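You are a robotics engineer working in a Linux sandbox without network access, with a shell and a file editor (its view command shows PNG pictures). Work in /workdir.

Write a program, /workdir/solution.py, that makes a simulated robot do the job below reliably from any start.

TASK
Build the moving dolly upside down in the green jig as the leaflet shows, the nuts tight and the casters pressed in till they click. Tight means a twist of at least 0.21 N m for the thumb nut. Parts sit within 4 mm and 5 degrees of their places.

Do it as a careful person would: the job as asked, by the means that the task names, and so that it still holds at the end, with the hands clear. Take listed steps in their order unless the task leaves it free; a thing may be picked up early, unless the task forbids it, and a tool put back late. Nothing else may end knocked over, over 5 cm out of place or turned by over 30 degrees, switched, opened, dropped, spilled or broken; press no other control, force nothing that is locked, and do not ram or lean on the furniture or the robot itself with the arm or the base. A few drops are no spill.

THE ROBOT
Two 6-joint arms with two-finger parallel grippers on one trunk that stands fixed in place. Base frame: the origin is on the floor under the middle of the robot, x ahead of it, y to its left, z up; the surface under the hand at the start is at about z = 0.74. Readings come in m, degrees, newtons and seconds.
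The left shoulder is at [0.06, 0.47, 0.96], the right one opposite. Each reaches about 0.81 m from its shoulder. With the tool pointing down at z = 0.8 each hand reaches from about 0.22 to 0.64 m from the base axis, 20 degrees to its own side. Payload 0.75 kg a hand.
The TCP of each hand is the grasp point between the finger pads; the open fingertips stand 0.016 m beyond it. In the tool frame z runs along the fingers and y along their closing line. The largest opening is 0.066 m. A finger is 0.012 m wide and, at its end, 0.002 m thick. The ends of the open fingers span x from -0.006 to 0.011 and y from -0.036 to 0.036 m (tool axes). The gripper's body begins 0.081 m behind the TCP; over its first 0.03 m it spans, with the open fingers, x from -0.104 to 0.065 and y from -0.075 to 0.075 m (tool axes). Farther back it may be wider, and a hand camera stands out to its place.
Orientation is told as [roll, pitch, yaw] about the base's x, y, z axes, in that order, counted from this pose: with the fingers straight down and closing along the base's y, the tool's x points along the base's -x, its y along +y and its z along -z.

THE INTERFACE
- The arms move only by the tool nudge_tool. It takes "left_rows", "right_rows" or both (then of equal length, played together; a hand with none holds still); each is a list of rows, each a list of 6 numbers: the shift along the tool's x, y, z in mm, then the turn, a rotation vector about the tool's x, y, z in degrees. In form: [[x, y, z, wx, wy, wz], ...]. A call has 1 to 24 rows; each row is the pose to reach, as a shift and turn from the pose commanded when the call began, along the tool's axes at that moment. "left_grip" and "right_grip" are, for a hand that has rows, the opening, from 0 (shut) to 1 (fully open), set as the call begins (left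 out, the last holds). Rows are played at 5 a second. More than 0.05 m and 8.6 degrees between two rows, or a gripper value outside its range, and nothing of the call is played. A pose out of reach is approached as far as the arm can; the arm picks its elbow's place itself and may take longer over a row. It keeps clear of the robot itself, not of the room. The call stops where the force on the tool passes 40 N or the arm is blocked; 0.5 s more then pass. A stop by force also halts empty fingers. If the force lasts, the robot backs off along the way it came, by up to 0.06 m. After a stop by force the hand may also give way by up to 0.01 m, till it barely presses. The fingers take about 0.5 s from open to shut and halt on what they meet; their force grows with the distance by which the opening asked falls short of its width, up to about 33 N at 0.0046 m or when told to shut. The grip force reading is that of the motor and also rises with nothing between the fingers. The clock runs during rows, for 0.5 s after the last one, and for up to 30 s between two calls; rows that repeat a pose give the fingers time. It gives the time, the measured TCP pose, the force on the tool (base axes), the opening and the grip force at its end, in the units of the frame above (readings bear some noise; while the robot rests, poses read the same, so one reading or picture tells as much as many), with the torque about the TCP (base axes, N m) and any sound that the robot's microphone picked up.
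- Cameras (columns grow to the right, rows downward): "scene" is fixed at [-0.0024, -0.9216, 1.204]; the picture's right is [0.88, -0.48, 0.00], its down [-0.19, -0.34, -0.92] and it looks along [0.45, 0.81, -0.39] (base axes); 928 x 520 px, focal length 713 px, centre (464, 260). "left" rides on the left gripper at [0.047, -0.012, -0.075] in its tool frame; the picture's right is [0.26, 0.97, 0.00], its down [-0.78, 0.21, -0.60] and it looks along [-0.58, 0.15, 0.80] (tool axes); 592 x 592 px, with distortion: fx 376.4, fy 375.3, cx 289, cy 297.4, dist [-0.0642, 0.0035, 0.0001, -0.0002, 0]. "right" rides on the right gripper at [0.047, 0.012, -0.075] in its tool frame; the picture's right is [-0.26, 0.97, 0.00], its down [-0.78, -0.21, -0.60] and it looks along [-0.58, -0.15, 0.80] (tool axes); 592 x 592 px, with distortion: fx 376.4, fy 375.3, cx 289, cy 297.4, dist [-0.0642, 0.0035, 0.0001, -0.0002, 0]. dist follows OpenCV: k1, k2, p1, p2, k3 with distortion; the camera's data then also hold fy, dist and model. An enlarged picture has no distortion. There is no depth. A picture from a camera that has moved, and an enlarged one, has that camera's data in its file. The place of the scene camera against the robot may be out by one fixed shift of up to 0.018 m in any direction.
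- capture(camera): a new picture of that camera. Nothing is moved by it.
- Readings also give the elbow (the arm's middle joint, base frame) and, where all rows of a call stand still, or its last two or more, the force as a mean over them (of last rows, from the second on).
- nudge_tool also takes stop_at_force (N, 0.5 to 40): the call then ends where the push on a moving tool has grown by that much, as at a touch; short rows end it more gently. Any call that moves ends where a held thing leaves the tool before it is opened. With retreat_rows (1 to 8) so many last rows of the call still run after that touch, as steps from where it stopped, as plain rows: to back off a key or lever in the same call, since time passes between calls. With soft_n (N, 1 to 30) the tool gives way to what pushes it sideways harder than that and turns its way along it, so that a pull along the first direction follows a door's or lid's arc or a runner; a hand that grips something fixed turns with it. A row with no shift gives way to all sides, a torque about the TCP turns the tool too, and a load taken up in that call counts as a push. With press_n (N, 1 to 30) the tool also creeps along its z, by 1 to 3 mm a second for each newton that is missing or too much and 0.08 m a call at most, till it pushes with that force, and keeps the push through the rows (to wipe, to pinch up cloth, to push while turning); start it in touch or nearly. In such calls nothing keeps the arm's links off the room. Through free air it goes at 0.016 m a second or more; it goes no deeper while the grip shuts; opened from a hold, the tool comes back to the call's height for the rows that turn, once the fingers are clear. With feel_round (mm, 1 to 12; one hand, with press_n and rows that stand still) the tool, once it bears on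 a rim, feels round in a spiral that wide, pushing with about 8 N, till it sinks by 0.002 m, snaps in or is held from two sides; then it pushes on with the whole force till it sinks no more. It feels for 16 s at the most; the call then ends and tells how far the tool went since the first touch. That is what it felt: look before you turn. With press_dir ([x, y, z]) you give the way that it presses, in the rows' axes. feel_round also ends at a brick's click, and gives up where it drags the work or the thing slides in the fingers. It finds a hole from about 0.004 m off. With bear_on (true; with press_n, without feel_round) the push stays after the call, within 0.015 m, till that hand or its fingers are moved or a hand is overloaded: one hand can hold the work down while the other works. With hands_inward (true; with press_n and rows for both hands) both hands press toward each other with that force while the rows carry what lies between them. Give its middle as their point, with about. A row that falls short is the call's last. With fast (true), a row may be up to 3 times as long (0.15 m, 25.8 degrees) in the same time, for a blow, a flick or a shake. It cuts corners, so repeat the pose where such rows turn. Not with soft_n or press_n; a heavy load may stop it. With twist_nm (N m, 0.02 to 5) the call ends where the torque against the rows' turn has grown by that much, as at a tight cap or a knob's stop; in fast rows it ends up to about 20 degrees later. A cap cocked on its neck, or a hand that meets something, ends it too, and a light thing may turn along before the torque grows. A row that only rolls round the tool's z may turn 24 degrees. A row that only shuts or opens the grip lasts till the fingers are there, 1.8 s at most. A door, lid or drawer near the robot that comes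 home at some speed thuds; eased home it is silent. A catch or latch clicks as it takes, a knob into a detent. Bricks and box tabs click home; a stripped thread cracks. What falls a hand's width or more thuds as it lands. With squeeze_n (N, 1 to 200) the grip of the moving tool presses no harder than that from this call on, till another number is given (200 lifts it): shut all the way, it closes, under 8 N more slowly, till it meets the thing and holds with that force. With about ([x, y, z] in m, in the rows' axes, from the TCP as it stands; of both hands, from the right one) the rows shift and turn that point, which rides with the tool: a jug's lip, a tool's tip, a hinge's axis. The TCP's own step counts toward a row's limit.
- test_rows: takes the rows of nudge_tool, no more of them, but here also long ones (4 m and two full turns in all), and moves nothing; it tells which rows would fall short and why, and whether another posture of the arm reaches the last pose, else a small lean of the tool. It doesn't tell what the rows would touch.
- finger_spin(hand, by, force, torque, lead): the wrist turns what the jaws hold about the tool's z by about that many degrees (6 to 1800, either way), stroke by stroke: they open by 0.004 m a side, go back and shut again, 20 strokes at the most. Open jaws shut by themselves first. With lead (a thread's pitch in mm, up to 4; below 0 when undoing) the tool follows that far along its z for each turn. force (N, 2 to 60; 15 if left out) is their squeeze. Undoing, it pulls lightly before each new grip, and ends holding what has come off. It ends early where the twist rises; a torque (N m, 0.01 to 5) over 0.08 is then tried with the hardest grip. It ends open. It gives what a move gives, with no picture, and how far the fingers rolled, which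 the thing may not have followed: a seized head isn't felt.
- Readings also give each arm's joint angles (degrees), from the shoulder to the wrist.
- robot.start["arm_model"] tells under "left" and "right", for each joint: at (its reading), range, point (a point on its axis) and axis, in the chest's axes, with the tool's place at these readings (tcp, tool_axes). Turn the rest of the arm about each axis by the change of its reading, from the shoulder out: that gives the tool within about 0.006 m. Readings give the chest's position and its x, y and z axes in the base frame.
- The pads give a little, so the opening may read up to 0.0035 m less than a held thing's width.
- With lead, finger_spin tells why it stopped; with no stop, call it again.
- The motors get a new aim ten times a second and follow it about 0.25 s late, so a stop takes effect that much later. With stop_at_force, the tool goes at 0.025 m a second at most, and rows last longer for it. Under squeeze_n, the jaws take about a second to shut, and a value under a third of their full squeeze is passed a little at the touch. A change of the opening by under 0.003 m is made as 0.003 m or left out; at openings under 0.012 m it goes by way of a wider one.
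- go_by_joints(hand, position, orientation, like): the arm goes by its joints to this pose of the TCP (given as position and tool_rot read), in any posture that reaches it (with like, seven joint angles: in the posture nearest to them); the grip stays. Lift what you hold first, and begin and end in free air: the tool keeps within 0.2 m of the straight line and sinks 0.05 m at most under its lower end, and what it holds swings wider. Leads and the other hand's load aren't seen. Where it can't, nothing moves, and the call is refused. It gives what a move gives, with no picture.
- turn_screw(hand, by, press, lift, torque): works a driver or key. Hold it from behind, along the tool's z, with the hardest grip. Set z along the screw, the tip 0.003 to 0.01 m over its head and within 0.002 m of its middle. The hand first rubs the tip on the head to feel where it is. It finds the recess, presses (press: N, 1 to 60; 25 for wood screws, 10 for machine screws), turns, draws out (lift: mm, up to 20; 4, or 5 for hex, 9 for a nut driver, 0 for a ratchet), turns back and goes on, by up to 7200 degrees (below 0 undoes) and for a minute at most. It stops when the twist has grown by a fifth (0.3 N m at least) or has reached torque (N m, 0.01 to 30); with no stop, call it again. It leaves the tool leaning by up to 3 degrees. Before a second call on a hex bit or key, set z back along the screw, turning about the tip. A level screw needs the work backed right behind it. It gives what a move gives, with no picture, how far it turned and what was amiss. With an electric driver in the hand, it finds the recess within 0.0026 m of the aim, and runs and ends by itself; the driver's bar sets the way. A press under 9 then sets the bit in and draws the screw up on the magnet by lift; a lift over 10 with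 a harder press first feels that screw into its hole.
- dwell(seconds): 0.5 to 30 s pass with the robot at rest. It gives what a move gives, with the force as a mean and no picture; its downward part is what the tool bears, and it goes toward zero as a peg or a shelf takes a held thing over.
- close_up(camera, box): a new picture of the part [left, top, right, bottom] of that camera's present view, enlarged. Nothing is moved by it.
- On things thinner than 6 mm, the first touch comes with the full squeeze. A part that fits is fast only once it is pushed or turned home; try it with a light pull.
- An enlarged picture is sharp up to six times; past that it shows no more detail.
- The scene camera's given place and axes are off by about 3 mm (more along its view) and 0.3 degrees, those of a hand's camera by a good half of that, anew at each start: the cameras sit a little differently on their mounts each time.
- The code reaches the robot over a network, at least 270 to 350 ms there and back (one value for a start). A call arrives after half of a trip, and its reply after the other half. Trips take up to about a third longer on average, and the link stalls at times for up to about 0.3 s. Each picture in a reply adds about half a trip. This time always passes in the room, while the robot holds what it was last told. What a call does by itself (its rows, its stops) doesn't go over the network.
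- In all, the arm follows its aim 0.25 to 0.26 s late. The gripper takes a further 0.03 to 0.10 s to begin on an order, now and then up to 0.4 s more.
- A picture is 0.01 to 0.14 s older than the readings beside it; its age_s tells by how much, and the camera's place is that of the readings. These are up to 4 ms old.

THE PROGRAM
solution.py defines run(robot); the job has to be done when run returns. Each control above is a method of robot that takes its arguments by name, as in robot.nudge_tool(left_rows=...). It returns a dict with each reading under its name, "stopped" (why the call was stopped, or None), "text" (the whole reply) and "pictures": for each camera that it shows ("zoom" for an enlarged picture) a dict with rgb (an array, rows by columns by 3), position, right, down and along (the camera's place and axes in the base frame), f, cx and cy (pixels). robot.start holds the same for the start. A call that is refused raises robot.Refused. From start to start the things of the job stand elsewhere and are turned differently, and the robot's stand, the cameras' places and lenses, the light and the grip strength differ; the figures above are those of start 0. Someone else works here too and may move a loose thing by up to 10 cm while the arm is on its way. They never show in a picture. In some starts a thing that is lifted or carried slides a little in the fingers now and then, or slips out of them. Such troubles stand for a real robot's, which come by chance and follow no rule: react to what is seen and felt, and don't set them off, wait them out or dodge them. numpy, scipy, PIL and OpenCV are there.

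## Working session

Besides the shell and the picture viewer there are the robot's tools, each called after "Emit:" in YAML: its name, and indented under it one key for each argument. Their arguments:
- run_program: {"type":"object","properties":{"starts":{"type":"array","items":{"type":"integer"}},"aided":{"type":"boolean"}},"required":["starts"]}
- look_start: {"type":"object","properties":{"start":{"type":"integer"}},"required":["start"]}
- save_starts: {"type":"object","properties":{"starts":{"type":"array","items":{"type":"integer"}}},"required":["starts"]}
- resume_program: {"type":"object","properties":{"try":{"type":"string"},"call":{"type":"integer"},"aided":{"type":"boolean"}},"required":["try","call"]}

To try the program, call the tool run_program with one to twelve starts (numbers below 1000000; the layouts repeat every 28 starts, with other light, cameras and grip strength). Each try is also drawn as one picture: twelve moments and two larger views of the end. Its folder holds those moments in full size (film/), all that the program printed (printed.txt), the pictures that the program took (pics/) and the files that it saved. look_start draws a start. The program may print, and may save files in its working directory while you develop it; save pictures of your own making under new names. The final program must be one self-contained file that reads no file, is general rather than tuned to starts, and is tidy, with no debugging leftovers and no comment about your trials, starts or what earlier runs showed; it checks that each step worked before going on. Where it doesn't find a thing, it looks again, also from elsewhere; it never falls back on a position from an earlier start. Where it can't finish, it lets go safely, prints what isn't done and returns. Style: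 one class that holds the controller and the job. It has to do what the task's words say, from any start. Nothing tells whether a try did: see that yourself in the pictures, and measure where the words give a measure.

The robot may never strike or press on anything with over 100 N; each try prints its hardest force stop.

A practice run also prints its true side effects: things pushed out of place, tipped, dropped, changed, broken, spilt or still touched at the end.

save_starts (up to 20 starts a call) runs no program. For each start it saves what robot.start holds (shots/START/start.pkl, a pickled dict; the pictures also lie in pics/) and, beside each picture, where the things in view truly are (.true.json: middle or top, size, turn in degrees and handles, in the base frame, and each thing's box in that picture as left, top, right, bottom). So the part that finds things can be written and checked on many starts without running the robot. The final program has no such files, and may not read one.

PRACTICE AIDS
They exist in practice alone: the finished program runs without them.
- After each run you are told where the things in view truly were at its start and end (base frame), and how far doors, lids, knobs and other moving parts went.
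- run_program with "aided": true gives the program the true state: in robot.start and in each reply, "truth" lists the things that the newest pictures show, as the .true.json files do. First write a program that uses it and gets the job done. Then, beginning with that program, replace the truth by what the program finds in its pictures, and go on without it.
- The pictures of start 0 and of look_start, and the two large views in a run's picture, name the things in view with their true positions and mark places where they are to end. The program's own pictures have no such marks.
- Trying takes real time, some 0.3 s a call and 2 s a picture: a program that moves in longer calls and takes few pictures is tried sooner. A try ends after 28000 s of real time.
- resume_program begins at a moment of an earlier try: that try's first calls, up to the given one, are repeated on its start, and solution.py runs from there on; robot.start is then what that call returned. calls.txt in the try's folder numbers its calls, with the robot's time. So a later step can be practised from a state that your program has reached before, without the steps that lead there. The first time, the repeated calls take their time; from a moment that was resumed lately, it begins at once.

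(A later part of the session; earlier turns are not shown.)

```bash
cd /workdir; cat dev/src/a_geometry.py dev/src/b_parts.py
```

```text
"""Builds the moving dolly upside down in its jig, with two arms and their hand cameras.

Lengths are millimetres and angles radians. The work frame has its origin on the table under
the middle of the jig, x along the rails, y along the long boards and z up.
"""
from types import SimpleNamespace

import cv2
import numpy as np
from scipy.spatial import ConvexHull
from scipy.spatial.transform import Rotation

cv2.setNumThreads(1)
inverse = np.linalg.inv
norm = np.linalg.norm
rad = np.radians
X, Y, Z = np.eye(3)


# ---------------------------------------------------------------- poses

def turn(vector):
    """Rotation matrices from rotation vectors."""
    vector = np.array(vector, float)
    return Rotation.from_rotvec(vector.reshape(-1, 3)).as_matrix().reshape(vector.shape + (3,))


def about(axis, angle):
    return turn(np.asarray(angle, float)[..., None] * axis)


def turn_vector(matrix):
    matrix = np.array(matrix)
    return Rotation.from_matrix(matrix.reshape(-1, 3, 3)).as_rotvec().reshape(matrix.shape[:-1])


def swing(a, b):
    """The shortest rotation that takes the unit vector a to b."""
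    axis = np.cross(a, b)
    sine = norm(axis, axis=-1, keepdims=True)
    return turn(axis / np.maximum(sine, 1e-9) * np.arctan2(sine, (a * b).sum(-1, keepdims=True)))


def unit(vector):
    return vector / np.maximum(norm(vector, axis=-1, keepdims=True), 1e-9)


def pose(place=(0, 0, 0), axes=np.eye(3)):
    place = np.asarray(place, float)
    result = np.zeros(np.broadcast_shapes(place.shape[:-1], axes.shape[:-2]) + (4, 4))
    result[..., :3, :3], result[..., :3, 3], result[..., 3, 3] = axes, place, 1
    return result


def carry(frame, points):
    """Points (n by 3) of one or many frames, in the frames' parent."""
    return points @ np.swapaxes(frame[..., :3, :3], -1, -2) + frame[..., None, :3, 3]


def spot(frame, point):
    return frame[..., :3, :3] @ np.asarray(point, float) + frame[..., :3, 3]


def shifted(frame, shift):
    return pose(frame[..., :3, 3] + shift, frame[..., :3, :3])


def moved(frame, step):
    """The frame shifted by step[:3] and turned by step[3:] about its own origin."""
    return pose(frame[..., :3, 3] + step[..., :3], turn(step[..., 3:]) @ frame[..., :3, :3])


def step_to(goal, frame):
    """The step that moves the frame onto the goal."""
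    turned = turn_vector(goal[..., :3, :3] @ np.swapaxes(frame[..., :3, :3], -1, -2))
    return np.concatenate([goal[..., :3, 3] - frame[..., :3, 3], turned], -1)


def slopes(function, at, steps):
    """Numerical derivative of a vector function."""
    value = function(at)
    return np.stack([(function(at + d) - value) / d.sum() for d in np.diag(steps)], -1)


# ---------------------------------------------------------------- shapes

def solid(corners, colour=None):
    """A convex body: its planes, its triangles and its edges with the normals on both sides."""
    corners = np.asarray(corners, float)
    hull = ConvexHull(corners)
    normals, edges = hull.equations[:, :3], []
    for face, (triangle, neighbours) in enumerate(zip(hull.simplices, hull.neighbors)):
        for opposite, other in enumerate(neighbours):
            bend = normals[face] @ normals[other]
            if other > face and bend < 0.9995:
                ends = corners[np.delete(triangle, opposite)].ravel()
                edges.append(np.r_[ends, normals[face], normals[other], bend < 0.75])
    return SimpleNamespace(corners=corners, planes=np.unique(hull.equations.round(5), axis=0),
                           triangles=corners[hull.simplices], normals=normals,
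                           edges=np.array(edges), colour=colour)


def rectangle(length, width, z, at=(0, 0)):
    return np.array([[at[0] + a * length / 2, at[1] + b * width / 2, z]
                     for a in (-1, 1) for b in (-1, 1)])


def circle(radius, z, at=(0, 0), sides=20):
    angle = np.arange(sides) * 2 * np.pi / sides
    return np.c_[at[0] + radius * np.cos(angle), at[1] + radius * np.sin(angle), np.full(sides, z)]


def block(length, width, low, high, at=(0, 0), colour=None):
    return solid(np.r_[rectangle(length, width, low, at), rectangle(length, width, high, at)], colour)


def lathe(profile, at=(0, 0), colour=None, sides=20, frame=np.eye(4)):
    """A body of revolution from (radius, height) pairs."""
    return solid(carry(frame, np.vstack([circle(r, z, at, sides) for r, z in profile])), colour)


def rim(radius, z, at=(0, 0), facing=1, frame=np.eye(4)):
    """A circle drawn on a face, such as the mouth of a hole."""
    points = carry(frame, circle(radius, z, at))
    normal = np.tile(facing * frame[:3, 2], (len(points), 1))
    edges = np.c_[points, np.roll(points, 1, 0), normal, normal, np.ones(len(points))]
    return SimpleNamespace(planes=None, edges=edges, colour=None)


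def skin(body, spacing):
    """Evenly spread points on a body, with their normals."""
    a, b, c = body.triangles.swapaxes(0, 1)
    reach = np.cumsum(norm(np.cross(b - a, c - a), axis=1)) / 2
    count = np.arange(max(1, round(reach[-1] / spacing ** 2)))
    face = np.searchsorted(reach, (count + 0.5) / len(count) * reach[-1])
    u, v = np.sqrt((count * 0.7549 + 0.3) % 1)[:, None], ((count * 0.5698 + 0.6) % 1)[:, None]
    return (1 - u) * a[face] + u * (1 - v) * b[face] + u * v * c[face], body.normals[face]


def wire(edges, spacing):
    """Points along edges."""
    points = [np.linspace(e[:3], e[3:6], int(norm(e[3:6] - e[:3]) / spacing) + 2) for e in edges]
    points = np.vstack(points)
    return points[np.unique(np.round(points / (0.6 * spacing)), axis=0, return_index=True)[1]]


def shape(parts, spacing):
    """Bodies and rims as one rigid shape, with a coloured skin."""
    bodies = [part for part in parts if part.planes is not None]
    points, normals, colours = [], [], []
    for body in bodies:
        place, normal = skin(body, spacing)
        bare = np.ones(len(place), bool)
        for other in bodies:
            if other is not body:
                outside = (place + spacing / 2 * normal) @ other.planes[:, :3].T + other.planes[:, 3]
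                bare &= outside.max(1) > 0
        points.append(place[bare])
        normals.append(normal[bare])
        colours += [str(body.colour)] * bare.sum()
    corners = np.vstack([body.corners for body in bodies])
    edges = np.vstack([part.edges for part in parts])
    return SimpleNamespace(
        bodies=bodies, edges=edges, points=np.vstack(points), normals=np.vstack(normals),
        colours=np.array(colours), spacing=spacing, corners=corners, size=norm(corners, axis=1).max(),
        edge_colours=np.concatenate([[str(part.colour)] * len(part.edges) for part in parts]),
        hull=wire(edges[edges[:, 12] > 0], spacing))


# ---------------------------------------------------------------- parts

JIG_TOP, BAR, BOARD, STUD, DOWEL = 12.0, 21.0, 18.0, 54.5, 38.0
PITCH_X, RAIL_Y, SOCKET_Y = 78.0, 100.0, 142.0
RACK_HOLES, RACK_TOP = (-112.5, -37.5, 37.5, 112.5), 19.0
NUT, STEM, AXLE = 7.3, 16.0, np.array([15.8, 0, 40.5])


def jig_shape():
    parts = [block(248.2, 318.1, 0, JIG_TOP, colour="green")]
    for end in (-1, 1):
        for y in (-133, -67, -25, 25, 67, 133):
            parts.append(block(23.8, 7, JIG_TOP, JIG_TOP + 7, (end * 72.5, y)))
        for y in (-RAIL_Y, 0, RAIL_Y):
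            parts.append(block(10.6, 29, JIG_TOP, JIG_TOP + 7, (end * 112, y)))
        parts += [rim(3.5, JIG_TOP, (end * 113, y)) for y in (-149.1, 149.1)]
    return shape(parts, 14)


def pins(top, tip):
    return [lathe([(3.75, BAR), (3.75, top - 1.5), (tip, top)], (x, 0), sides=12) for x in (-PITCH_X, PITCH_X)]


def rail_shape():
    carpet = solid(np.r_[rectangle(206, 52, 0), rectangle(210, 56, 2), rectangle(210, 56, 10), rectangle(207, 53, 13)])
    return shape([block(206, 52, 13, BAR, colour="wood"), carpet] + pins(STUD, 3), 9)


def board_shape():
    holes = [rim(4.5, BOARD, (x, 0)) for x in (-RAIL_Y, 0, RAIL_Y)]
    sockets = [rim(radius, BOARD, (x, 0)) for x in (-SOCKET_Y, SOCKET_Y) for radius in (5.1, 12)]
    return shape([block(320, 50, 0, BOARD, colour="wood")] + holes + sockets, 10)


def holder_shape():
    pegs = [lathe([(radius, low), (radius, high)], (x, 0), sides=12)
            for x in (-90, -30, 30, 90) for radius, low, high in ((7, 6, 16), (3.7, 16, 24))]
    return shape([block(250, 36, 0, 6, colour="tan")] + pegs, 8)


def caster_shape():
    axle = pose(AXLE, about(X, -np.pi / 2))
    plate = ((-14.3, 8.3), (19.7, 8.3), (23, 44.5), (19, 47.5), (10.7, 47.5), (6.7, 46.2))
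    parts = [lathe([(3, -STEM), (4.6, 3 - STEM), (4.6, 0)], colour="grey", sides=12),
             lathe([(15.9, 0), (15.9, 7.5)], colour="grey"),
             block(34, 22.8, 8.4, 10.3, (2.7, 0)),
             lathe([(24.3, -7.8), (25, -6), (25, 6), (24.3, 7.8)], colour="red", sides=24, frame=axle)]
    for side in (-1, 1):
        parts += [solid([[x, side * y, z] for y in (11.5, 13.5) for x, z in plate], "grey"),
                  rim(14.4, side * 7.81, facing=side, frame=axle), rim(4.5, side * 14.3, facing=side, frame=axle)]
    form = shape(parts, 5)
    form.colours[(form.colours == "red") & (norm((form.points - AXLE)[:, [0, 2]], axis=1) < 14.4)] = "grey"
    return form


def finger_blade(side, opening):
    """The wedge of one finger in the tool frame."""
    corners = [[x, side * (opening / 2 + y), z]
               for xs, ys, z in (((-1.8, 7.8), (0.2, 3.4), 16), ((-23.7, 20.4), (6.3, 28.8), -45))
               for x in xs for y in ys]
    return solid(corners)


def finger_root(side, opening):
    return block(60, 29, -85, -45, (3, side * (opening / 2 + 20.5)))


FORMS = {
    "jig": jig_shape(),
    "leaflet": shape([solid([[x, y, z] for y in (-208, 208) for x, z in ((0, 0), (142, 268), (215, 0))], "paper")], 24),
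    "rack": shape([block(285, 40, 0, RACK_TOP, colour="wood")] + [rim(5.5, RACK_TOP, (x, 0)) for x in RACK_HOLES], 9),
    "holder": holder_shape(),
    "slat": shape([block(210, 40, 0, BAR, colour="wood")] + pins(DOWEL, 2.8), 9),
    "rail": rail_shape(),
    "board": board_shape(),
    "washer": shape([lathe([(13, -1), (13, 1)], colour="grey", sides=24), rim(4.4, 1), rim(4.4, -1, facing=-1)], 3),
    "nut": shape([lathe([(14.56, -3.6), (14.56, NUT)], colour="dark", sides=10), lathe([(9, -NUT), (9, -3.6)]),
                  rim(4.1, NUT), rim(4.1, -NUT, facing=-1)], 4),
    "caster": caster_shape(),
}
JIG = FORMS["jig"]
```

```bash
cd /workdir; cat dev/src/c_vision.py
```

```text
# ---------------------------------------------------------------- pictures

SIDE = 640


def develop(picture):
    """A hand camera's picture without its distortion."""
    focal = picture["f"]
    lens = np.array([[focal, 0, picture["cx"]], [0, picture["fy"], picture["cy"]], [0, 0, 1]])
    ideal = np.array([[focal, 0, SIDE / 2], [0, focal, SIDE / 2], [0, 0, 1]])
    columns, rows = cv2.initUndistortRectifyMap(lens, np.array(picture["dist"], float), None, ideal,
                                                (SIDE, SIDE), cv2.CV_32FC1)
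    rgb = np.ascontiguousarray(picture["rgb"])
    outside = (np.minimum(columns, rows) < 3) | (columns > rgb.shape[1] - 4) | (rows > rgb.shape[0] - 4)
    rgb = cv2.remap(rgb, columns, rows, cv2.INTER_CUBIC, borderMode=cv2.BORDER_REPLICATE)
    tone = np.uint8(cv2.GaussianBlur(15.7 * np.sqrt(rgb.astype(np.float32) + 8), (0, 0), 0.6))
    return SimpleNamespace(rgb=rgb, tone=tone, focal=focal, outside=outside, blind=outside, backdrop=False, odds={})


def camera_reading(picture):
    axes = np.array([picture["right"], picture["down"], picture["along"]]).T
    return pose(1000 * np.array(picture["position"]), Rotation.from_matrix(axes).as_matrix())


def seen_from(view, frame):
    """The same picture with its camera somewhere else."""
    return SimpleNamespace(**{**vars(view), "frame": frame})


def project(view, points):
    local = (points - view.frame[:3, 3]) @ view.frame[:3, :3]
    return local[..., :2] / np.maximum(local[..., 2:], 4) * view.focal + SIDE / 2


def lookup(image, pixels):
    index = np.clip(np.rint(pixels), 0, SIDE - 1).astype(int)
    return image[index[..., 1], index[..., 0]]


def silhouette(view, corner_sets, margin):
    """The pixels covered by convex bodies."""
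    mask = np.zeros((SIDE, SIDE), np.uint8)
    for corners in corner_sets:
        depth = (corners - view.frame[:3, 3]) @ view.frame[:3, 2] - 5
        near, far = depth < 0, depth >= 0
        share = depth[far][:, None] / (depth[far][:, None] - depth[near])
        cuts = corners[far][:, None] + share[..., None] * (corners[near] - corners[far][:, None])
        if far.any():
            pixels = project(view, np.r_[corners[far], cuts.reshape(-1, 3)])
            cv2.fillConvexPoly(mask, cv2.convexHull(np.rint(pixels).astype(np.int32)), 1)
    return cv2.dilate(mask, np.ones((2 * margin + 1,) * 2, np.uint8)) > 0


def hidden(bodies, points, eye):
    """Which points the bodies hide from the eye."""
    hit = np.zeros(len(points), bool)
    for body in bodies:
        height = points @ body.planes[:, :3].T + body.planes[:, 3] + 0.2
        rate = (eye - points) @ body.planes[:, :3].T
        share = -height / np.where(np.abs(rate) < 1e-9, 1e-9, rate)
        hit |= np.where(rate < 0, share, 0).max(1) < np.where(rate >= 0, share, 1).min(1)
    return hit


def outline(view, form, frame, others=(), step=5):
    """Points along the edges of a shape that the view should show."""
    eye, edges = spot(inverse(frame), view.frame[:3, 3]), form.edges
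    first, second = (((eye - edges[:, :3]) * edges[:, k:k + 3]).sum(1) > 0 for k in (6, 9))
    edges = edges[(first != second) | (first & (edges[:, 12] > 0))]
    run = edges[:, 3:6] - edges[:, :3]
    nearest = np.clip(((eye - edges[:, :3]) * run).sum(1) / (run * run).sum(1), 0, 1)[:, None]
    sight = edges[:, :3] + (nearest + 0.5) / 2 * run - eye
    length = norm(np.cross(run, unit(sight)), axis=1) * view.focal / norm(sight, axis=1) + 1e-6
    marks = np.arange(step / 2, length.sum(), step)
    index = np.searchsorted(np.cumsum(length), marks)
    share = ((np.cumsum(length)[index] - marks) / length[index])[:, None]
    points = edges[index, :3] + share * run[index]
    world = carry(frame, points)
    pixels = project(view, world)
    along = unit(project(view, carry(frame, points + 0.1 * unit(run[index]))) - pixels)
    keep = ((world - view.frame[:3, 3]) @ view.frame[:3, 2] > 15) & ~lookup(view.blind, pixels)
    keep &= (np.abs(pixels - SIDE / 2) < SIDE / 2 - 2).all(1)
    keep[keep] = ~hidden(form.bodies, points[keep], eye)
    for other in others:
        back = inverse(other.frame)
        keep[keep] = ~hidden(other.form.bodies, carry(back, world[keep]), spot(back, view.frame[:3, 3]))
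    return SimpleNamespace(points=points[keep], pixels=pixels[keep], across=along[keep][:, ::-1] * [1, -1])


def nearby_edges(view, line, reach):
    """For each outline point, offsets and weights of the three strongest edges across it."""
    if not len(line.points):
        return np.zeros((0, 3)), np.zeros((0, 3))
    track = line.pixels[:, None] + line.across[:, None] * np.arange(-reach - 1, reach + 2)[:, None]
    along = (line.across[:, ::-1] * [1, -1])[:, None]
    tones = sum(cv2.remap(view.tone, (track + side * along).astype(np.float32), None, cv2.INTER_LINEAR,
                          borderMode=cv2.BORDER_REPLICATE) / 3 for side in (-1.2, 0, 1.2))
    slope = norm(tones[:, 2:] - tones[:, :-2], axis=2) / 2
    before, middle, after = slope[:, :-2], slope[:, 1:-1], slope[:, 2:]
    peak = (middle >= before) & (middle > after) & (middle > 2.5) & ~lookup(view.blind, track[:, 2:-2])
    offset = np.arange(1 - reach, reach) + (before - after) / 2 / np.minimum(before - 2 * middle + after, -1e-3)
    weight = np.where(peak, middle / (middle + 10), 0)
    best = np.argsort(-weight, 1)[:, :3]
    return np.take_along_axis(offset * peak, best, 1), np.take_along_axis(weight, best, 1)


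def fit(form, frame, views, spread, others=(), prior=None, reaches=(9, 5, 3), slack=0.7):
    """Moves a shape until its edges lie on those of the pictures.

    spread is the covariance of its pose about the prior; slack is how far, in mm, each camera
    may be off. Returns the pose, the share of edges that agree, their number and the information.
    """
    prior = frame if prior is None else prior
    count = len(views)
    stiffness = np.zeros((6 + 2 * count,) * 2)
    stiffness[:6, :6] = 4 * inverse(spread)
    focus = [view.focal / norm(view.frame[:3, 3] - frame[:3, 3]) for view in views]
    stiffness[6:, 6:] = np.diag(4 / (slack * np.repeat(focus, 2) + 1e-3) ** 2)
    drift = np.zeros((count, 2))
    for reach in reaches:
        lines = [outline(view, form, frame, others, max(2.0, min(5.0, form.size * scale / 25)))
                 for view, scale in zip(views, focus)]
        for line, shift in zip(lines, drift):
            line.pixels = line.pixels + shift
        found = [nearby_edges(view, line, reach) for view, line in zip(views, lines)]
        for blur in np.geomspace(reach / 2, max(reach / 5, 0.6), 5):
            matrix = stiffness.copy()
            pull = stiffness @ np.r_[step_to(prior, frame), -drift.ravel()]
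            agree = []
            for k, (view, line, (offset, weight)) in enumerate(zip(views, lines, found)):
                world = carry(frame, line.points)
                pixels = project(view, world)
                miss = offset - ((pixels + drift[k] - line.pixels) * line.across).sum(1)[:, None]
                weight = weight * np.exp(-0.5 * (miss / blur) ** 2)
                total = weight.sum(1)
                miss, total = (weight * miss).sum(1) / (total + 1e-9), total / (total + 0.15)
                rate = ((project(view, world + 0.01 * np.eye(3)[:, None]) - pixels) * line.across).sum(2).T * 100
                rows = np.zeros((len(world), len(pull)))
                rows[:, :6] = np.c_[rate, np.cross(world - frame[:3, 3], rate)]
                rows[:, 6 + 2 * k:8 + 2 * k] = line.across
                matrix += rows.T @ (rows * total[:, None])
                pull += rows.T @ (total * miss)
                agree.append(total)
            step = np.linalg.solve(matrix, pull)
            frame, drift = moved(frame, step[:6]), drift + step[6:].reshape(-1, 2)
    agree = np.concatenate(agree)
    return SimpleNamespace(frame=frame, quality=agree.sum() / (len(agree) + 5), count=len(agree),
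                           information=(matrix - stiffness)[:6, :6])


def refine(thing, views, spread, others=(), **options):
    """Fits a thing near its pose; a nut's corners may be turned any way."""
    starts = thing.frame @ TWISTS if thing.kind == "nut" else [thing.frame]
    return max((fit(thing.form, frame, views, spread, others, **options) for frame in starts), key=lambda found: found.quality)


def table_colour(view):
    """The usual colour of the bare table in a view, or None if it shows too little of it."""
    ground = np.array([[x, y, 0.0] for x in range(-190, 220, 6) for y in range(-470, 480, 6)])
    pixels = project(view, ground)
    pixels = pixels[(np.abs(pixels - SIDE / 2) < SIDE / 2).all(1) & ~lookup(view.blind, pixels)]
    colours = np.log(lookup(view.rgb, pixels) + 6.0)
    red, green, blue = colours.T
    colours = colours[(np.abs(red - green - 0.2) < 0.15) & (np.abs(red - blue - 0.3) < 0.25) & (green < 5.25)]
    if len(colours) < 200:
        return None
    alike = (np.abs(colours[:, 1] - np.arange(4, 5.25, 0.03)[:, None]) < 0.09)
    return np.median(colours[alike[alike.sum(1).argmax()]], 0)


def odds(view, colour):
    """For each pixel, from -1 to 1, whether it has this colour."""
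    if not view.odds:
        red, green, blue = (np.log(cv2.GaussianBlur(np.float32(channel), (0, 0), 1.0) + 6) - float(level)
                            for channel, level in zip(cv2.split(view.rgb), view.table))
        plain = np.minimum((0.27 - green + red) / 0.04, (0.3 - red + green) / 0.1)
        grey = np.minimum((blue - red - 0.11) / 0.06, plain)
        bright = (green - 0.27) / 0.1
        table = np.minimum(np.minimum(-grey, plain), -bright)
        values = {"green": np.minimum(green - red + float(view.table[1] - view.table[0]) - 0.06, green - blue + 0.15) / 0.06,
                  "red": (red - green - 0.3) / 0.12,
                  "wood": np.minimum(bright, plain),
                  "tan": np.maximum(np.minimum((red - blue - 0.08) / 0.05, (green - 0.03) / 0.08), np.minimum(grey, 0)),
                  "grey": grey,
                  "dark": np.minimum(grey, (0.1 - green) / 0.1),
                  "paper": np.clip(np.minimum(grey, bright), 0, 1) - np.clip(table, 0, 1),
                  "table": table}
        view.odds.update({name: np.int8(100 * np.clip(value, -1, 1)) for name, value in values.items()})
    return view.odds[colour] * ~(view.blind | view.backdrop) * np.float32(0.01)


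def covered(view, things, above):
    """The pixels taken up by the parts of things that are higher than some level."""
    corner_sets = [carry(thing.frame, body.corners) for thing in things for body in thing.form.bodies]
    return silhouette(view, [np.maximum(c, [-np.inf, -np.inf, above]) for c in corner_sets if c[:, 2].max() > above], 1)


def cover(form, frames, views, maps):
    """How much of each pose's skin falls on pixels of the right colour, as an area in mm^2."""
    total = np.zeros(len(frames))
    for colour, images in maps.items():
        mine = form.colours == colour
        points = carry(frames, form.points[mine])
        normals = form.normals[mine] @ np.swapaxes(frames[:, :3, :3], 1, 2)
        for view, image in zip(views, images):
            sight = view.frame[:3, 3] - points
            distance = norm(sight, axis=2)
            facing = np.maximum((sight * normals).sum(2), 0) * distance.mean() ** 2 / distance ** 3
            total += (facing * lookup(image, project(view, points))).sum(1)
    return total * form.spacing ** 2 / len(views)


def colour_maps(form, views, others=(), above=0):
    """For each colour of a shape and each view, the odds where no other thing is in the way."""
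    free = [~covered(view, others, above) for view in views]
    return {colour: [cv2.GaussianBlur(odds(view, colour) * mask, (0, 0), 2) for view, mask in zip(views, free)]
            for colour in set(form.colours) - {"None"}}


def search(form, frame, views, spread, maps, rounds=8, count=160):
    """Finds the pose near the given one whose skin best covers its colours in the pictures."""
    dice = np.random.default_rng(0)
    mean, cloud, stiffness = np.zeros(6), spread, inverse(spread)
    for _ in range(rounds):
        steps = mean + dice.standard_normal((count, 6)) @ np.linalg.cholesky(cloud).T
        steps[0] = mean
        score = cover(form, moved(frame, steps), views, maps)
        score -= 0.003 * abs(score.max()) * ((steps @ stiffness) * steps).sum(1)
        best = steps[np.argsort(-score)[:count // 8]]
        cloud = 0.7 * (best - mean).T @ (best - mean) / len(best) + 0.15 * cloud
        mean = best.mean(0)
    return moved(frame, mean)


def loose(shift, lift, tilt, yaw):
    """A pose covariance from its spreads in mm and degrees."""
    return np.diag(np.r_[shift, shift, lift, rad([tilt, tilt, yaw])] ** 2)


def shown(view, form, frame):
    """The area, in pixels, that a shape takes up in the clear part of a view."""
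    points = carry(frame, form.points)
    sight, pixels = view.frame[:3, 3] - points, project(view, points)
    facing = np.maximum((sight * (form.normals @ frame[:3, :3].T)).sum(1), 0) / norm(sight, axis=1) ** 3
    clear = (np.abs(pixels - SIDE / 2) < SIDE / 2).all(1) & ~lookup(view.blind, pixels) & (sight @ view.frame[:3, 2] < 0)
    return (facing * clear).sum() * (form.spacing * view.focal) ** 2


def best_views(views, form, frame, count):
    areas = np.array([shown(view, form, frame) for view in views])
    return [views[k] for k in np.argsort(-areas)[:count] if areas[k] > max(0.12 * areas.max(), 100)]


def likeness(form, frame, views, maps):
    """From -1 to 1, how well the colours at a pose agree with the shape."""
    full = {colour: [np.abs(image) for image in images] for colour, images in maps.items()}
    return cover(form, frame[None], views, maps)[0] / (cover(form, frame[None], views, full)[0] + 10)


def match(form, guesses, views, spread, others, pivot=(0, 0, 0)):
    """The best fit of a shape from groups of guessed poses; its score joins edges and colours."""
    first = guesses[0][0]
    views = best_views(views, form, first, 4)
    if not views:
        return SimpleNamespace(score=0.0)
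    near = [other for other in others if touching(other, first[:3, 3], form.size + 60)]
    maps = colour_maps(form, views, near, max(carry(first, form.corners)[:, 2].max() - 3, 0))
    ranks = [cover(form, group, views, maps) for group in guesses]
    fits = []
    for attempt in range(3):
        for group, rank in zip(guesses, ranks):
            if np.isfinite(rank.max()):
                guess = group[rank.argmax()].copy()
                rank[norm(step_to(group, guess)[:, 3:], axis=1) < 0.5] = -np.inf
                doubt = pivoted(spread, guess[:3, :3] @ pivot)
                frame = search(form, guess, views, doubt, maps, rounds=6, count=64)
                found = fit(form, frame, views, doubt, near, prior=guess, reaches=(7, 5, 3, 3))
                found.score = found.quality * np.clip(likeness(form, found.frame, views, maps) + 0.6, 0, 1)
                fits.append(found)
        best = max(fits, key=lambda found: found.score)
        if best.score > 0.56 or best.score < 0.2:
            break
    return best


def pivoted(spread, lever):
    """A pose covariance whose turns are about a point this far from the origin."""
    change = np.eye(6)
    change[:3, 3:] = np.cross(np.eye(3), lever)
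    return change @ spread @ change.T


def touching(thing, point, gap):
    """Whether a point is within some gap of a thing's bounding box."""
    local = spot(inverse(thing.frame), point)
    return norm(local - np.clip(local, thing.form.corners.min(0), thing.form.corners.max(0))) < gap


CORNER = np.array([-330.0, -620.0])
CELLS = (800, 1260)
PLAN_STEP = 3
PLAN = np.stack(np.meshgrid(*(np.arange(0, n, PLAN_STEP) + c for n, c in zip(CELLS, CORNER)), indexing="ij"), -1)


def plan(views, colour, height):
    """A colour's odds laid onto a level plane and averaged, steep near views counting most."""
    total, weights = -0.005, 0.005
    for view in views:
        lens = np.array([[view.focal, 0, SIDE / 2], [0, view.focal, SIDE / 2], [0, 0, 1]]) @ view.frame[:3, :3].T
        mapping = lens @ np.c_[PLAN_STEP * Y, PLAN_STEP * X, np.r_[CORNER, height] - view.frame[:3, 3]]
        value, seen = (cv2.warpPerspective(np.float32(image), mapping, PLAN.shape[1::-1], flags=cv2.INTER_LINEAR | cv2.WARP_INVERSE_MAP)
                       for image in (odds(view, colour), ~view.blind))
        x, y, z = np.float32(PLAN[:, :1, 0] - view.frame[0, 3]), np.float32(PLAN[:1, :, 1] - view.frame[1, 3]), float(height - view.frame[2, 3])
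        squared, ahead = x * x + y * y + z * z, x * view.frame[0, 2] + y * view.frame[1, 2] + z * view.frame[2, 2] > 0
        weight = ahead * (z * z / squared) ** 2 * 300 ** 2 / np.maximum(squared, 200 ** 2)
        total, weights = total + weight * value, weights + weight * seen
    return total / weights


def footprints(image, length, width, area):
    """The places (score, x, y, yaw) where a bar, or a disc if there is no length, best stands out in a plan."""
    reach = int((length or width) / 2 / PLAN_STEP) + 6
    x, y = PLAN_STEP * np.mgrid[-reach:reach + 1, -reach:reach + 1]
    best, heading = np.zeros(image.shape, np.float32), np.zeros(image.shape)
    for yaw in rad(np.arange(0, 180, 5)) if length else [0]:
        u, v = x * np.cos(yaw) + y * np.sin(yaw), y * np.cos(yaw) - x * np.sin(yaw)
        out = np.maximum(np.abs(u) - length / 2, np.abs(v) - width / 2) if length else np.hypot(u, v) - width / 2
        inside, around = out < 0, (out > 2) & (out < 11)
        kernel = np.float32(inside / inside.sum() - 0.5 * around / around.sum())
        score = cv2.filter2D((image + 1) / 2, -1, kernel, borderType=cv2.BORDER_CONSTANT) * area
        best, heading = np.maximum(best, score), np.where(score > best, yaw, heading)
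    places = []
    while len(places) < 30 and best.max() > 0.15:
        cell = np.unravel_index(best.argmax(), best.shape)
        places.append((best[cell], *PLAN[cell], heading[cell]))
        along = (PLAN - PLAN[cell]) @ about(Z, heading[cell])[:2, :2]
        best[np.hypot(np.maximum(np.abs(along[..., 0]) - length / 2, 0), along[..., 1]) < 0.75 * width] = 0
    return places


# For each kind: its colour, the length and width of its footprint, and that footprint's heights.
LOOKS = {"board": ("wood", 320, 50, (BOARD,)), "rail": ("wood", 206, 52, (BAR,)), "slat": ("wood", 210, 40, (BAR,)),
         "rack": ("wood", 285, 40, (RACK_TOP,)), "holder": ("tan", 250, 36, (6,)),
         "caster": ("red", 0, 46, (20, 36)), "nut": ("dark", 0, 29, (12,)), "washer": ("grey", 0, 26, (2, 15))}
CASTER_RESTS = ((about(X, rad(93.5)), 14), (about(X, rad(-93.5)), 14), (about(Y, rad(52)), 25))
TWISTS = pose(np.zeros(3), about(Z, rad([0, -12, 12])))


def guesses_for(kind, x, y, yaw, level, height, askew):
    """Groups of poses in which a kind may rest at a place, and their spread."""
    yaws = about(Z, rad(np.arange(0, 360, 12)))
    if kind == "caster":
        return [pose([x, y, level + lift] - yaws @ rest @ AXLE, yaws @ rest) for rest, lift in CASTER_RESTS], loose(3, 4, 12 + 8 * askew, 8)
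    if kind == "nut":
        rests = [pose([[x, y, level + NUT]]), pose([[x, y, level + NUT]], about(X, np.pi)), pose([x, y, level + 14], yaws @ about(X, np.pi / 2))]
        return [rest @ twist for rest in rests for twist in TWISTS], loose(3, 1 + 3 * askew, 2 + 15 * askew, 6)
    if kind == "washer":
        return [pose([[x, y, level + height]])], loose(3, 4, 14 + 8 * askew, 1)
    if askew:
        tilts = np.array([about(Y, rad(pitch)) @ about(X, rad(roll)) for pitch in (-12, -6, 0, 6, 12) for roll in (-30, -15, 0, 15, 30)])
        return [pose([x, y, level + height], about(Z, yaw) @ tilts) @ pose(-height * Z)], loose(6, 6, 6, 3)
    return [pose([[x, y, level]], about(Z, yaw))], loose(4, 0.7, 0.5, 2)


def sightings(kind, views, area, levels, others, count, askew=False):
    """The best matches of a kind within an area of the plan, resting on one of the levels."""
    colour, length, width, heights = LOOKS[kind]
    places = [(*place, level, height) for level in levels for height in heights
              for place in footprints(plan(views, colour, level + height), length, width, area)]
    rivals = [other for other in others if (kind, other.kind) != ("washer", "holder")]
    found, tried = [], []
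    for score, x, y, yaw, level, height in sorted(places, reverse=True):
        taken = any(touching(other, [x, y, level + height + 3 * (height < 8)], 1 + 6 * (other.form.size < 20)) for other in rivals
                    if other.kind != "jig" and (kind != "caster" or other.kind == "caster"))
        if taken or any(np.hypot(x - a, y - b) < 0.6 * width for a, b in tried):
            continue
        tried.append((x, y))
        guesses, spread = guesses_for(kind, x, y, yaw, level, height, askew)
        found.append(match(FORMS[kind], guesses, views, spread, others, AXLE * (kind == "caster")))
        if sum(match.score > 0.5 for match in found) == count or len(found) == count + 6:
            break
    return sorted(found, key=lambda match: -match.score)


def joined(things):
    """Several things as one shape, as far as fitting needs it."""
    edges, bodies = [], []
    for thing in things:
        old, axes = thing.form.edges, thing.frame[:3, :3].T
        edges.append(np.c_[carry(thing.frame, old[:, :3]), carry(thing.frame, old[:, 3:6]),
                           old[:, 6:9] @ axes, old[:, 9:12] @ axes, old[:, 12]])
        bodies += [SimpleNamespace(planes=body.planes @ inverse(thing.frame)) for body in thing.form.bodies]
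    return SimpleNamespace(edges=np.vstack(edges), bodies=bodies, size=JIG.size)


def top_of(thing):
    return carry(thing.frame, thing.form.corners)[:, 2].max()


def table_top(views):
    """The cells of the plan that lie between the table's near, right and left edges."""
    bare, x, y = plan(views, "table", 0), PLAN[:, 0, 0], PLAN[0, :, 1]

    def rise(profile, places, allowed):
        return places[np.argmax(np.convolve(profile, np.repeat([1, -1], 6), "same") - 99 * ~allowed)]

    lengthwise, across = bare[:, np.abs(y) < 400].mean(1), bare[np.abs(x) < 170].mean(0)
    near = rise(lengthwise, x, (x < -160) & (x > -300))
    right, left = rise(across, y, (y < -450) & (y > -600)), rise(-across, y, (y > 500) & (y < 620))
    return (PLAN[..., 0] > near) & (PLAN[..., 1] > right) & (PLAN[..., 1] < left)


def find_leaflet(views):
    form = FORMS["leaflet"]
    guesses = pose([[x, y, 0] for x in range(180, 320, 15) for y in range(-160, 161, 20)])
    views = sorted(views, key=lambda view: -shown(view, form, pose([240, 0, 0])))[:8]
    maps = colour_maps(form, views)
    frame = search(form, guesses[cover(form, guesses, views, maps).argmax()], views, loose(15, 0.1, 0.1, 4), maps)
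    return fit(form, frame, views, loose(8, 0.3, 0.3, 2), reaches=(20, 12, 7, 4), slack=1.5)
```

```bash
cd /workdir; cat dev/src/d_arm.py; cat solution.py
```

```text
# ---------------------------------------------------------------- arms

UPPER_ARM, FOREARM, HAND = np.hypot(60, 300), 300.0, 199.7
CRANK = np.arctan2(60, 300)
TOOL_AXES = np.array([[0.0, 0, 1], [0, 1, 0], [-1, 0, 0]])
LOWEST = rad([-120, -80, 14, -130, 14, -166])
HIGHEST = rad([120, 67, 160, 130, 119, 166])
FRICTION = rad([0.27, 0.75, 0.48, 0.12, 0.1, 0.33])
STIFFNESS = 1000 * np.array([170, 170, 170, 22, 22, 22])


def forward(joints, longer=(0, 0)):
    """The tool's pose from the shoulder."""
    q = np.moveaxis(joints, -1, 0)
    out = (UPPER_ARM + longer[0]) * np.sin(q[1] + CRANK) + (FOREARM + longer[1]) * np.sin(q[1] + q[2])
    up = (UPPER_ARM + longer[0]) * np.cos(q[1] + CRANK) + (FOREARM + longer[1]) * np.cos(q[1] + q[2])
    axes = about(Z, q[0]) @ about(Y, q[1] + q[2] - np.pi / 2) @ about(X, q[3]) @ about(Y, q[4])
    axes = axes @ about(X, q[5]) @ TOOL_AXES
    return pose(np.stack([out * np.cos(q[0]), out * np.sin(q[0]), up], -1) + HAND * axes[..., 2], axes)


def backward(frame, longer=(0, 0)):
    """The joints for a pose from the shoulder, with the elbow up and the wrist bent forward."""
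    wrist = frame[..., :3, 3] - HAND * frame[..., :3, 2]
    upper, fore = UPPER_ARM + longer[0], FOREARM + longer[1]
    span = np.clip(norm(wrist, axis=-1), 20, upper + fore - 0.01)
    bearing = np.arctan2(wrist[..., 1], wrist[..., 0])
    slant = np.arctan2(norm(wrist[..., :2], axis=-1), wrist[..., 2])
    shoulder = slant - np.arccos((upper ** 2 + span ** 2 - fore ** 2) / (2 * upper * span)) - CRANK
    forearm = slant + np.arccos((fore ** 2 + span ** 2 - upper ** 2) / (2 * fore * span))
    rest = about(Y, np.pi / 2 - forearm) @ about(Z, -bearing) @ frame[..., :3, :3] @ TOOL_AXES.T
    return np.stack([bearing, shoulder, forearm - shoulder, np.arctan2(rest[..., 1, 0], -rest[..., 2, 0]),
                     np.arccos(np.clip(rest[..., 0, 0], -1, 1)),
                     np.arctan2(rest[..., 0, 1], rest[..., 0, 2])], -1)


def levers(joints):
    """How strongly the arm's weight pulls on each joint, from -1 to 1."""
    q = np.moveaxis(joints, -1, 0)
    level, slope = np.sin(q[1] + q[2]), -np.cos(q[1] + q[2])
    roll = -level * np.sin(q[3]) * np.sin(q[4])
    pitch = level * np.cos(q[3]) * np.cos(q[4]) - slope * np.sin(q[4])
    return np.stack([0 * level, (np.sin(q[1] + CRANK) + level) / 2, level, roll, pitch, 0 * level], -1)


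def sag(joints):
    return levers(joints) * rad([0, 1.3, 0.6, 0.55, 0.45, 0])


def strain(joints):
    """A cost for postures near the ends of the arm's reach; infinite beyond them."""
    margin = np.minimum(joints - LOWEST, HIGHEST - joints)
    cost = (np.maximum(0, 1 - margin / rad([10, 5, 42, 30, 12, 15])) ** 2 * [1, 1, 12, 2, 2, 1]).sum(-1)
    return np.where((margin > 0).all(-1), cost, np.inf)


# An arm's errors: place and turn of its shoulder, joint offsets, bending under its own weight,
# link lengths, and place and turn of its camera.
ERROR_SPREAD = np.r_[200, 200, 40, rad([0.4, 0.4, 20]), rad([0.01, 1, 1, 3, 3, 3]),
                     rad([0.01, 0.5, 0.5, 0.3, 0.3, 0.01]), 1, 1, 0.6, 0.6, 0.6, rad([0.2, 0.2, 0.2])]


def shoulder_frame(arm, errors):
    return moved(pose(arm.shoulder), errors[:6])


def camera_frame(arm, joints, errors=None):
    errors = arm.errors if errors is None else errors
    true = joints + errors[6:12] + errors[12:18] * levers(joints)
    return shoulder_frame(arm, errors) @ forward(true, errors[18:20]) @ moved(inverse(arm.fingers), errors[20:])


def tool_frame(arm, joints):
    """Where the fingers truly are when the joints read so."""
    return camera_frame(arm, joints) @ arm.fingers


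def joints_for(arm, frame):
    """What the joints read when the fingers truly are at this pose."""
    errors = arm.errors
    flange = inverse(shoulder_frame(arm, errors)) @ frame @ inverse(moved(inverse(arm.fingers), errors[20:]) @ arm.fingers)
    joints = backward(flange, errors[18:20]) - errors[6:12]
    return joints - errors[12:18] * levers(joints)


def pushing(arm, joints, force, point):
    """How far the joints must aim beyond a posture for a point on the tool to push with a force."""
    local = spot(inverse(tool_frame(arm, joints)), point)
    return force @ slopes(lambda q: spot(tool_frame(arm, q), local), joints, [1e-5] * 6) / STIFFNESS


def adjust(arm):
    """Fits the arm's errors to all its sightings of things whose place is known."""
    joints = np.array([s.joints for s in arm.sightings])
    relative = np.array([s.relative for s in arm.sightings])
    wanted = np.array([s.frame for s in arm.sightings])
    scales = np.array([s.scale for s in arm.sightings])

    def misses(errors):
        return (scales @ step_to(camera_frame(arm, joints, errors) @ relative, wanted)[..., None]).ravel()

    for _ in range(5):
        miss, rates = misses(arm.errors), slopes(misses, arm.errors, 1e-4 * ERROR_SPREAD)
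        weight = np.repeat(1 / (1 + (miss.reshape(-1, 6) ** 2).sum(1) / 30), 6)
        weight = np.maximum(weight, 1.0 if _ < 2 else 0.0)
        matrix = rates.T @ (rates * weight[:, None]) + np.diag(ERROR_SPREAD ** -2)
        arm.errors = arm.errors - np.linalg.solve(matrix, rates.T @ (weight * miss) + arm.errors / ERROR_SPREAD ** 2)
    arm.doubt = inverse(matrix)
    return np.sqrt((misses(arm.errors).reshape(-1, 6) ** 2).mean(1))


# ---------------------------------------------------------------- room

GAPS = (0, 1, 2, 4, 6, 9, 14, 20)


def relief(things):
    """The height of the things over each square millimetre of the table, widened by each gap."""
    height = np.zeros(CELLS, np.float32)
    for thing in things:
        for body in thing.form.bodies:
            corners = carry(thing.frame, body.corners)[:, :2] - CORNER
            low = np.clip(np.floor(corners.min(0)), 0, CELLS).astype(int)
            high = np.clip(np.ceil(corners.max(0)) + 1, 0, CELLS).astype(int)
            x, y = np.arange(low[0], high[0])[:, None] + CORNER[0], np.arange(low[1], high[1]) + CORNER[1]
            top = np.full((len(x), len(y)), np.inf, np.float32)
            bottom = -top
            for a, b, c, d in body.planes @ inverse(thing.frame):
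                level = -(a * x + b * y + d - 0.2) / (c if abs(c) > 1e-4 else 1e-4)
                top, bottom = (np.minimum(top, level), bottom) if c > -1e-4 else (top, np.maximum(bottom, level))
            patch = height[low[0]:high[0], low[1]:high[1]]
            patch[:] = np.maximum(patch, np.where(top >= bottom, top, 0))
    layers = [height.astype(np.float16)]
    for widen in np.diff(GAPS):
        height = cv2.dilate(height, cv2.getStructuringElement(cv2.MORPH_ELLIPSE, (2 * widen + 1,) * 2))
        layers.append(height.astype(np.float16))
    return np.stack(layers, -1)


def clearance(room, points):
    """About how far each point is from the relief, up to the widest gap; below zero inside it."""
    cell = np.clip(np.rint(points[..., :2] - CORNER), 0, np.array(CELLS) - 1).astype(int)
    over = points[..., 2:].astype(np.float32) - room[cell[..., 0], cell[..., 1]]
    gaps = np.float32(np.r_[0, GAPS[:-1]])
    distance = np.minimum(np.hypot(gaps, np.maximum(over, 0)).min(-1), GAPS[-1])
    return np.where(over[..., 0] < 0, over[..., 0], distance)


def hand_shape():
    """Points on the shut gripper, the way each moves as it opens, and the extra room each needs."""
    points, ways = [], []
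    for side in (-1, 1):
        blade = finger_blade(side, 0).edges
        fine, coarse = wire(blade, 4), wire(blade, 11)
        points += [fine[fine[:, 2] > -4], coarse[coarse[:, 2] <= -4], wire(finger_root(side, 0).edges, 24)]
        ways += [np.tile(side * Y / 2, (sum(map(len, points[-3:])), 1))]
    for body in (block(64, 152, -112, -81), block(26, 44, -96, -63, (58, 0)), block(84, 66, -165, -108, (-72, 0)),
                 block(56, 56, -235, -112)):
        points.append(np.r_[wire(body.edges, 26), skin(body, 34)[0]])
        ways.append(0 * points[-1])
    points = np.vstack(points)
    return points, np.vstack(ways), np.clip(-points[:, 2] / 20, 0, 4)


HAND_POINTS, HAND_WAYS, HAND_SPARE = hand_shape()


def hand_gap(room, tools, openings):
    """The least clearance of the gripper at each of some poses."""
    openings, gaps = np.broadcast_to(openings, len(tools)), [[]]
    for first in range(0, len(tools), 400):
        points = HAND_POINTS + HAND_WAYS * openings[first:first + 400, None, None]
        gaps.append((clearance(room, carry(tools[first:first + 400], points)) - HAND_SPARE).min(1))
    return np.concatenate(gaps)


def resting_height(room, form, frame):
    """The level on which a shape would rest if it were lowered, or None if it would not lie steady."""
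    points = carry(frame, np.r_[form.points, form.hull])
    cell = np.clip(np.rint(points[:, :2] - CORNER), 0, np.array(CELLS) - 1).astype(int)
    under, around = room[cell[:, 0], cell[:, 1], 0], room[cell[:, 0], cell[:, 1], 5]
    level = float(around.max())
    local = (points - points.mean(0)) @ frame[:3, :3] if form.size > 100 else points - points.mean(0)
    borne = local[under > level - 0.7, :2] / np.abs(local[:, :2]).max(0)
    steady = all((borne * sign > 0.45).all(1).any() for sign in ([1, 1], [1, -1], [-1, 1], [-1, -1]))
    return level if steady and (form.size > 100 or under.min() > level - 0.7) else None


# ---------------------------------------------------------------- grips

TIP = np.array([3.0, 0, 16])
DOWN = np.diag([-1.0, 1, -1])


def grip_set(rows):
    """Grips from rows of (fingertips' middle, tool axes, width, cost, purpose) in a thing's own frame.

    A grip's purpose is to "fit" the thing, only to "turn" it over, or only to "shift" it as it lies.
    """
    tips, axes, widths, costs, purposes = (np.array(column) for column in zip(*rows))
    return SimpleNamespace(poses=pose(tips, axes) @ pose(-TIP), widths=1.0 * widths, costs=costs, purposes=purposes)


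def leaning(lean, roll=0):
    return about(X, rad(roll)) @ about(Y, rad(lean)) @ DOWN


def bar_grips(width, offsets):
    return grip_set([([x, 0, z], leaning(lean, roll), width, (x / 25) ** 2 + (lean / 45) ** 2 + (roll / 7) ** 2 + (z - 7) / 3, "fit")
                     for x in offsets for z in (7, 11) for lean in range(-50, 51, 10) for roll in (-12, -6, 0, 6, 12)])


def disc_grips(width, depth):
    return grip_set([([-2 * np.cos(rad(lean)), 0, 0] + leaning(lean)[:, 2] * depth, leaning(lean), width, (lean / 25) ** 2, "fit")
                     for lean in range(-50, 51, 5)])


def caster_grips():
    """By the faces of the fork, by its edges, or by the tread of the wheel."""
    rows = []
    for flip, flare in ((1, 0.36), (-1, 0.21)):
        flipped = np.array([flip, flip, 1])
        rows += [([4, 0, 17], leaning(lean) * flipped, 27, (lean / 30) ** 2, "fit" if abs(lean) < 35 else "turn")
                 for lean in range(-60, 61, 10)]
        for side in (-1, 1):
            lying = np.array([Z, side * X, side * Y]).T
            for lean in (-45, -30, -15, 0, 15, 30, 38, 45, 52):
                axes = leaning(lean)
                tip = [15.8, 0, 8.8] + 14 * axes[:, 2] + (4.8 + 14 * flare) * axes[:, 0] if lean > 10 else [5, 0, -2]
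                rows.append(([2, 0, 0] + lying @ tip, about(Y, rad(5.2)) @ lying @ axes * flipped, 35, (lean / 60) ** 2, "turn"))
            rows += [(AXLE - 4 * side * Y, about(Y, rad(22 + yaw)) @ lying @ leaning(lean) * flipped, 50, 2 + (lean / 50) ** 2, "shift")
                     for yaw in (-44, -22, 0, 22, 44) for lean in (-45, -30, 0, 30, 45) if abs(yaw) < 40 or lean > -10]
    return grip_set(rows)


GRIPS = {"slat": bar_grips(40, (-80, -60, -40, -20, 0, 20, 40, 60, 80)), "rail": bar_grips(56, (-50, -30, -15, 0, 15, 30, 50)),
         "board": bar_grips(50, (-50, -30, -15, 0, 15, 30, 50)), "washer": disc_grips(26, 3), "nut": disc_grips(27.7, 3),
         "caster": caster_grips()}
SYMMETRY = {kind: pose(np.zeros(3), about(Z, np.arange(count) * 2 * np.pi / count))
            for kind, count in (("slat", 2), ("rail", 2), ("board", 2), ("washer", 24), ("nut", 10), ("caster", 1))}


def efforts(arm, room, frames, poses, widths, limit=14):
    """For each frame of a thing and each grip, how awkward it is for an arm; infinite if impossible."""
    tools = frames[:, None] @ poses
    cost = np.full(tools.shape[:2], np.inf)
    likely = (tools[..., 2, 2] < -0.25) & (np.abs(tools[..., 2, 1]) < 0.75)
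    if likely.any():
        cost[likely] = strain(joints_for(arm, tools[likely]))
    likely = cost < limit
    gaps = hand_gap(room, tools[likely], np.broadcast_to(np.minimum(widths + 7, 66), cost.shape)[likely])
    cost[likely] += np.where(gaps > 0.5, np.maximum(5 - gaps, 0) ** 2 / 3, np.inf)
    return np.where(likely, cost, np.inf)


import sys; sys.path.insert(0,'/workdir/dev')
from harness import *
def studs(b):
    S=[spot(r.frame,[x,0,STUD]) for r in b.all('rail') for x in (-78,78)]
    return sorted(S,key=lambda p:(round(p[1]/100),p[0]))
def spin(b,arm,nut,seen,stud,mode):
    room=b.room(); centre=seen[:3,3].copy()
    b.grip(arm,40); arm.held=None; nut.frame=seen; b.forget(nut)
    cands=[(len(b.sweep(arm,np.r_[centre[:2],60.3],inverse(g)))-abs(l)/5,l,inverse(g)) for l in range(-45,46,5) for g in [pose(np.zeros(3),leaning(l))@pose([-1.5,0,-11.5])]]
    _,lean,inside=max(cands,key=lambda c:c[0]); H=b.sweep(arm,np.r_[centre[:2],60.3],inside); b.note('sweep',lean,np.degrees(H[[0,-1]]))
    b.glide(arm,shifted(b.tool(arm),30*Z))
    t0=pose(centre,about(Z,H[0]))@inverse(inside)
    b.go(arm,joints_for(arm,shifted(t0,30*Z)),42)
    way=b.ramp(arm,t0,centre,42); b.follow(arm,way([22,16,10])); b.follow(arm,way([6,3,0]))
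    b.things.append(nut)
    def see():
        v=b.look(arm); f=b.refit(nut,[v],loose(1.5,1.5,2,8)); nut.frame=f.frame; C=b.offset(v,stud)
        b.note('NUT',inverse(C)@f.frame,'in tool',inverse(b.tool(arm))@f.frame,b.opening(arm)); return C,(inverse(C)@f.frame)[2,3]
    low=0
    for k in range(36):
        if k%(1 if lean==0 else 3)==0:
            C,z=see(); centre=spot(C,np.r_[stud[:2],z]); low+=z<61
            if low>2: break
        b.grip(arm,0); arm.held,arm.inside=nut,inside
        pace=(20 if z>62.2 else 7.5) if abs(lean)<10 else 6
        r=b.stroke(arm,centre,inside,H,pace,twist_nm=0.3)
        b.note('stroke',k,pace,r['stopped'],b.twist_felt(arm,r),r['right_ft_force'],r['right_ft_torque'],1000*r['right_width'],step_to(b.tool(arm)@inside,pose(centre))[:3])
        f=b.tool(arm)@inside; h=np.arctan2(f[1,0],f[0,0]); h=H[np.abs(np.angle(np.exp(1j*(H-h)))).argmin()]
        centre[2]-=PITCH*(H[0]-h)/2/np.pi; z-=PITCH*(H[0]-h)/2/np.pi; nut.frame=pose(centre,nut.frame[:3,:3])
        if r['stopped']: see()
        b.grip(arm,42); arm.held=None
        b.stroke(arm,centre,inside,[h,H[0]],22 if abs(lean)<10 else 7.5)
        b.note('back',step_to(b.tool(arm)@inside,pose(centre))[:3])
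        if r['stopped'] and z<61.5: break
    C,z=see(); b.grip(arm,0); arm.held=nut
    for k in range(mode):
        r=b.stroke(arm,centre,inside,[H[0]-rad(3*k),H[0]-rad(3*k+3)],3); b.note('step',k,b.twist_felt(arm,r),b.opening(arm),np.degrees(arm.sent[5]-b.joints(arm)[5]))
        if k%4==3: see()
    b.anchor(arm); b.grip(arm,42); arm.held=None; b.glide(arm,shifted(b.tool(arm),30*Z)); see(); nut.home=nut.frame
def run(robot):
    b,resumed=Dev.open(robot)
    try:
        arm=b.right; nut=arm.held; S=studs(b); arm.width=27.7
        b.check_hold(arm); goal=pose(S[0]+(NUT-NOSE)*Z,nut.frame[:3,:3]); goal=pose(goal[:3,3],about(Z,np.arctan2(goal[1,0],goal[0,0])))
        seen=b.offset(b.check_hold(arm),goal[:3,3])@goal; b.lower_in(arm,seen,NOSE)
        spin(b,arm,nut,seen,S[0],16); b.mark('nut')
        for stud in (S[3],S[2],S[1]):
            nut=b.spare('nut'); arm,seen=b.persist(b.start_nut,nut,stud)
            spin(b,arm,nut,seen,stud,8); b.mark('nut')
    except Trouble as e: b.note('TROUBLE',e); print(e)
    finally: b.dump()
```

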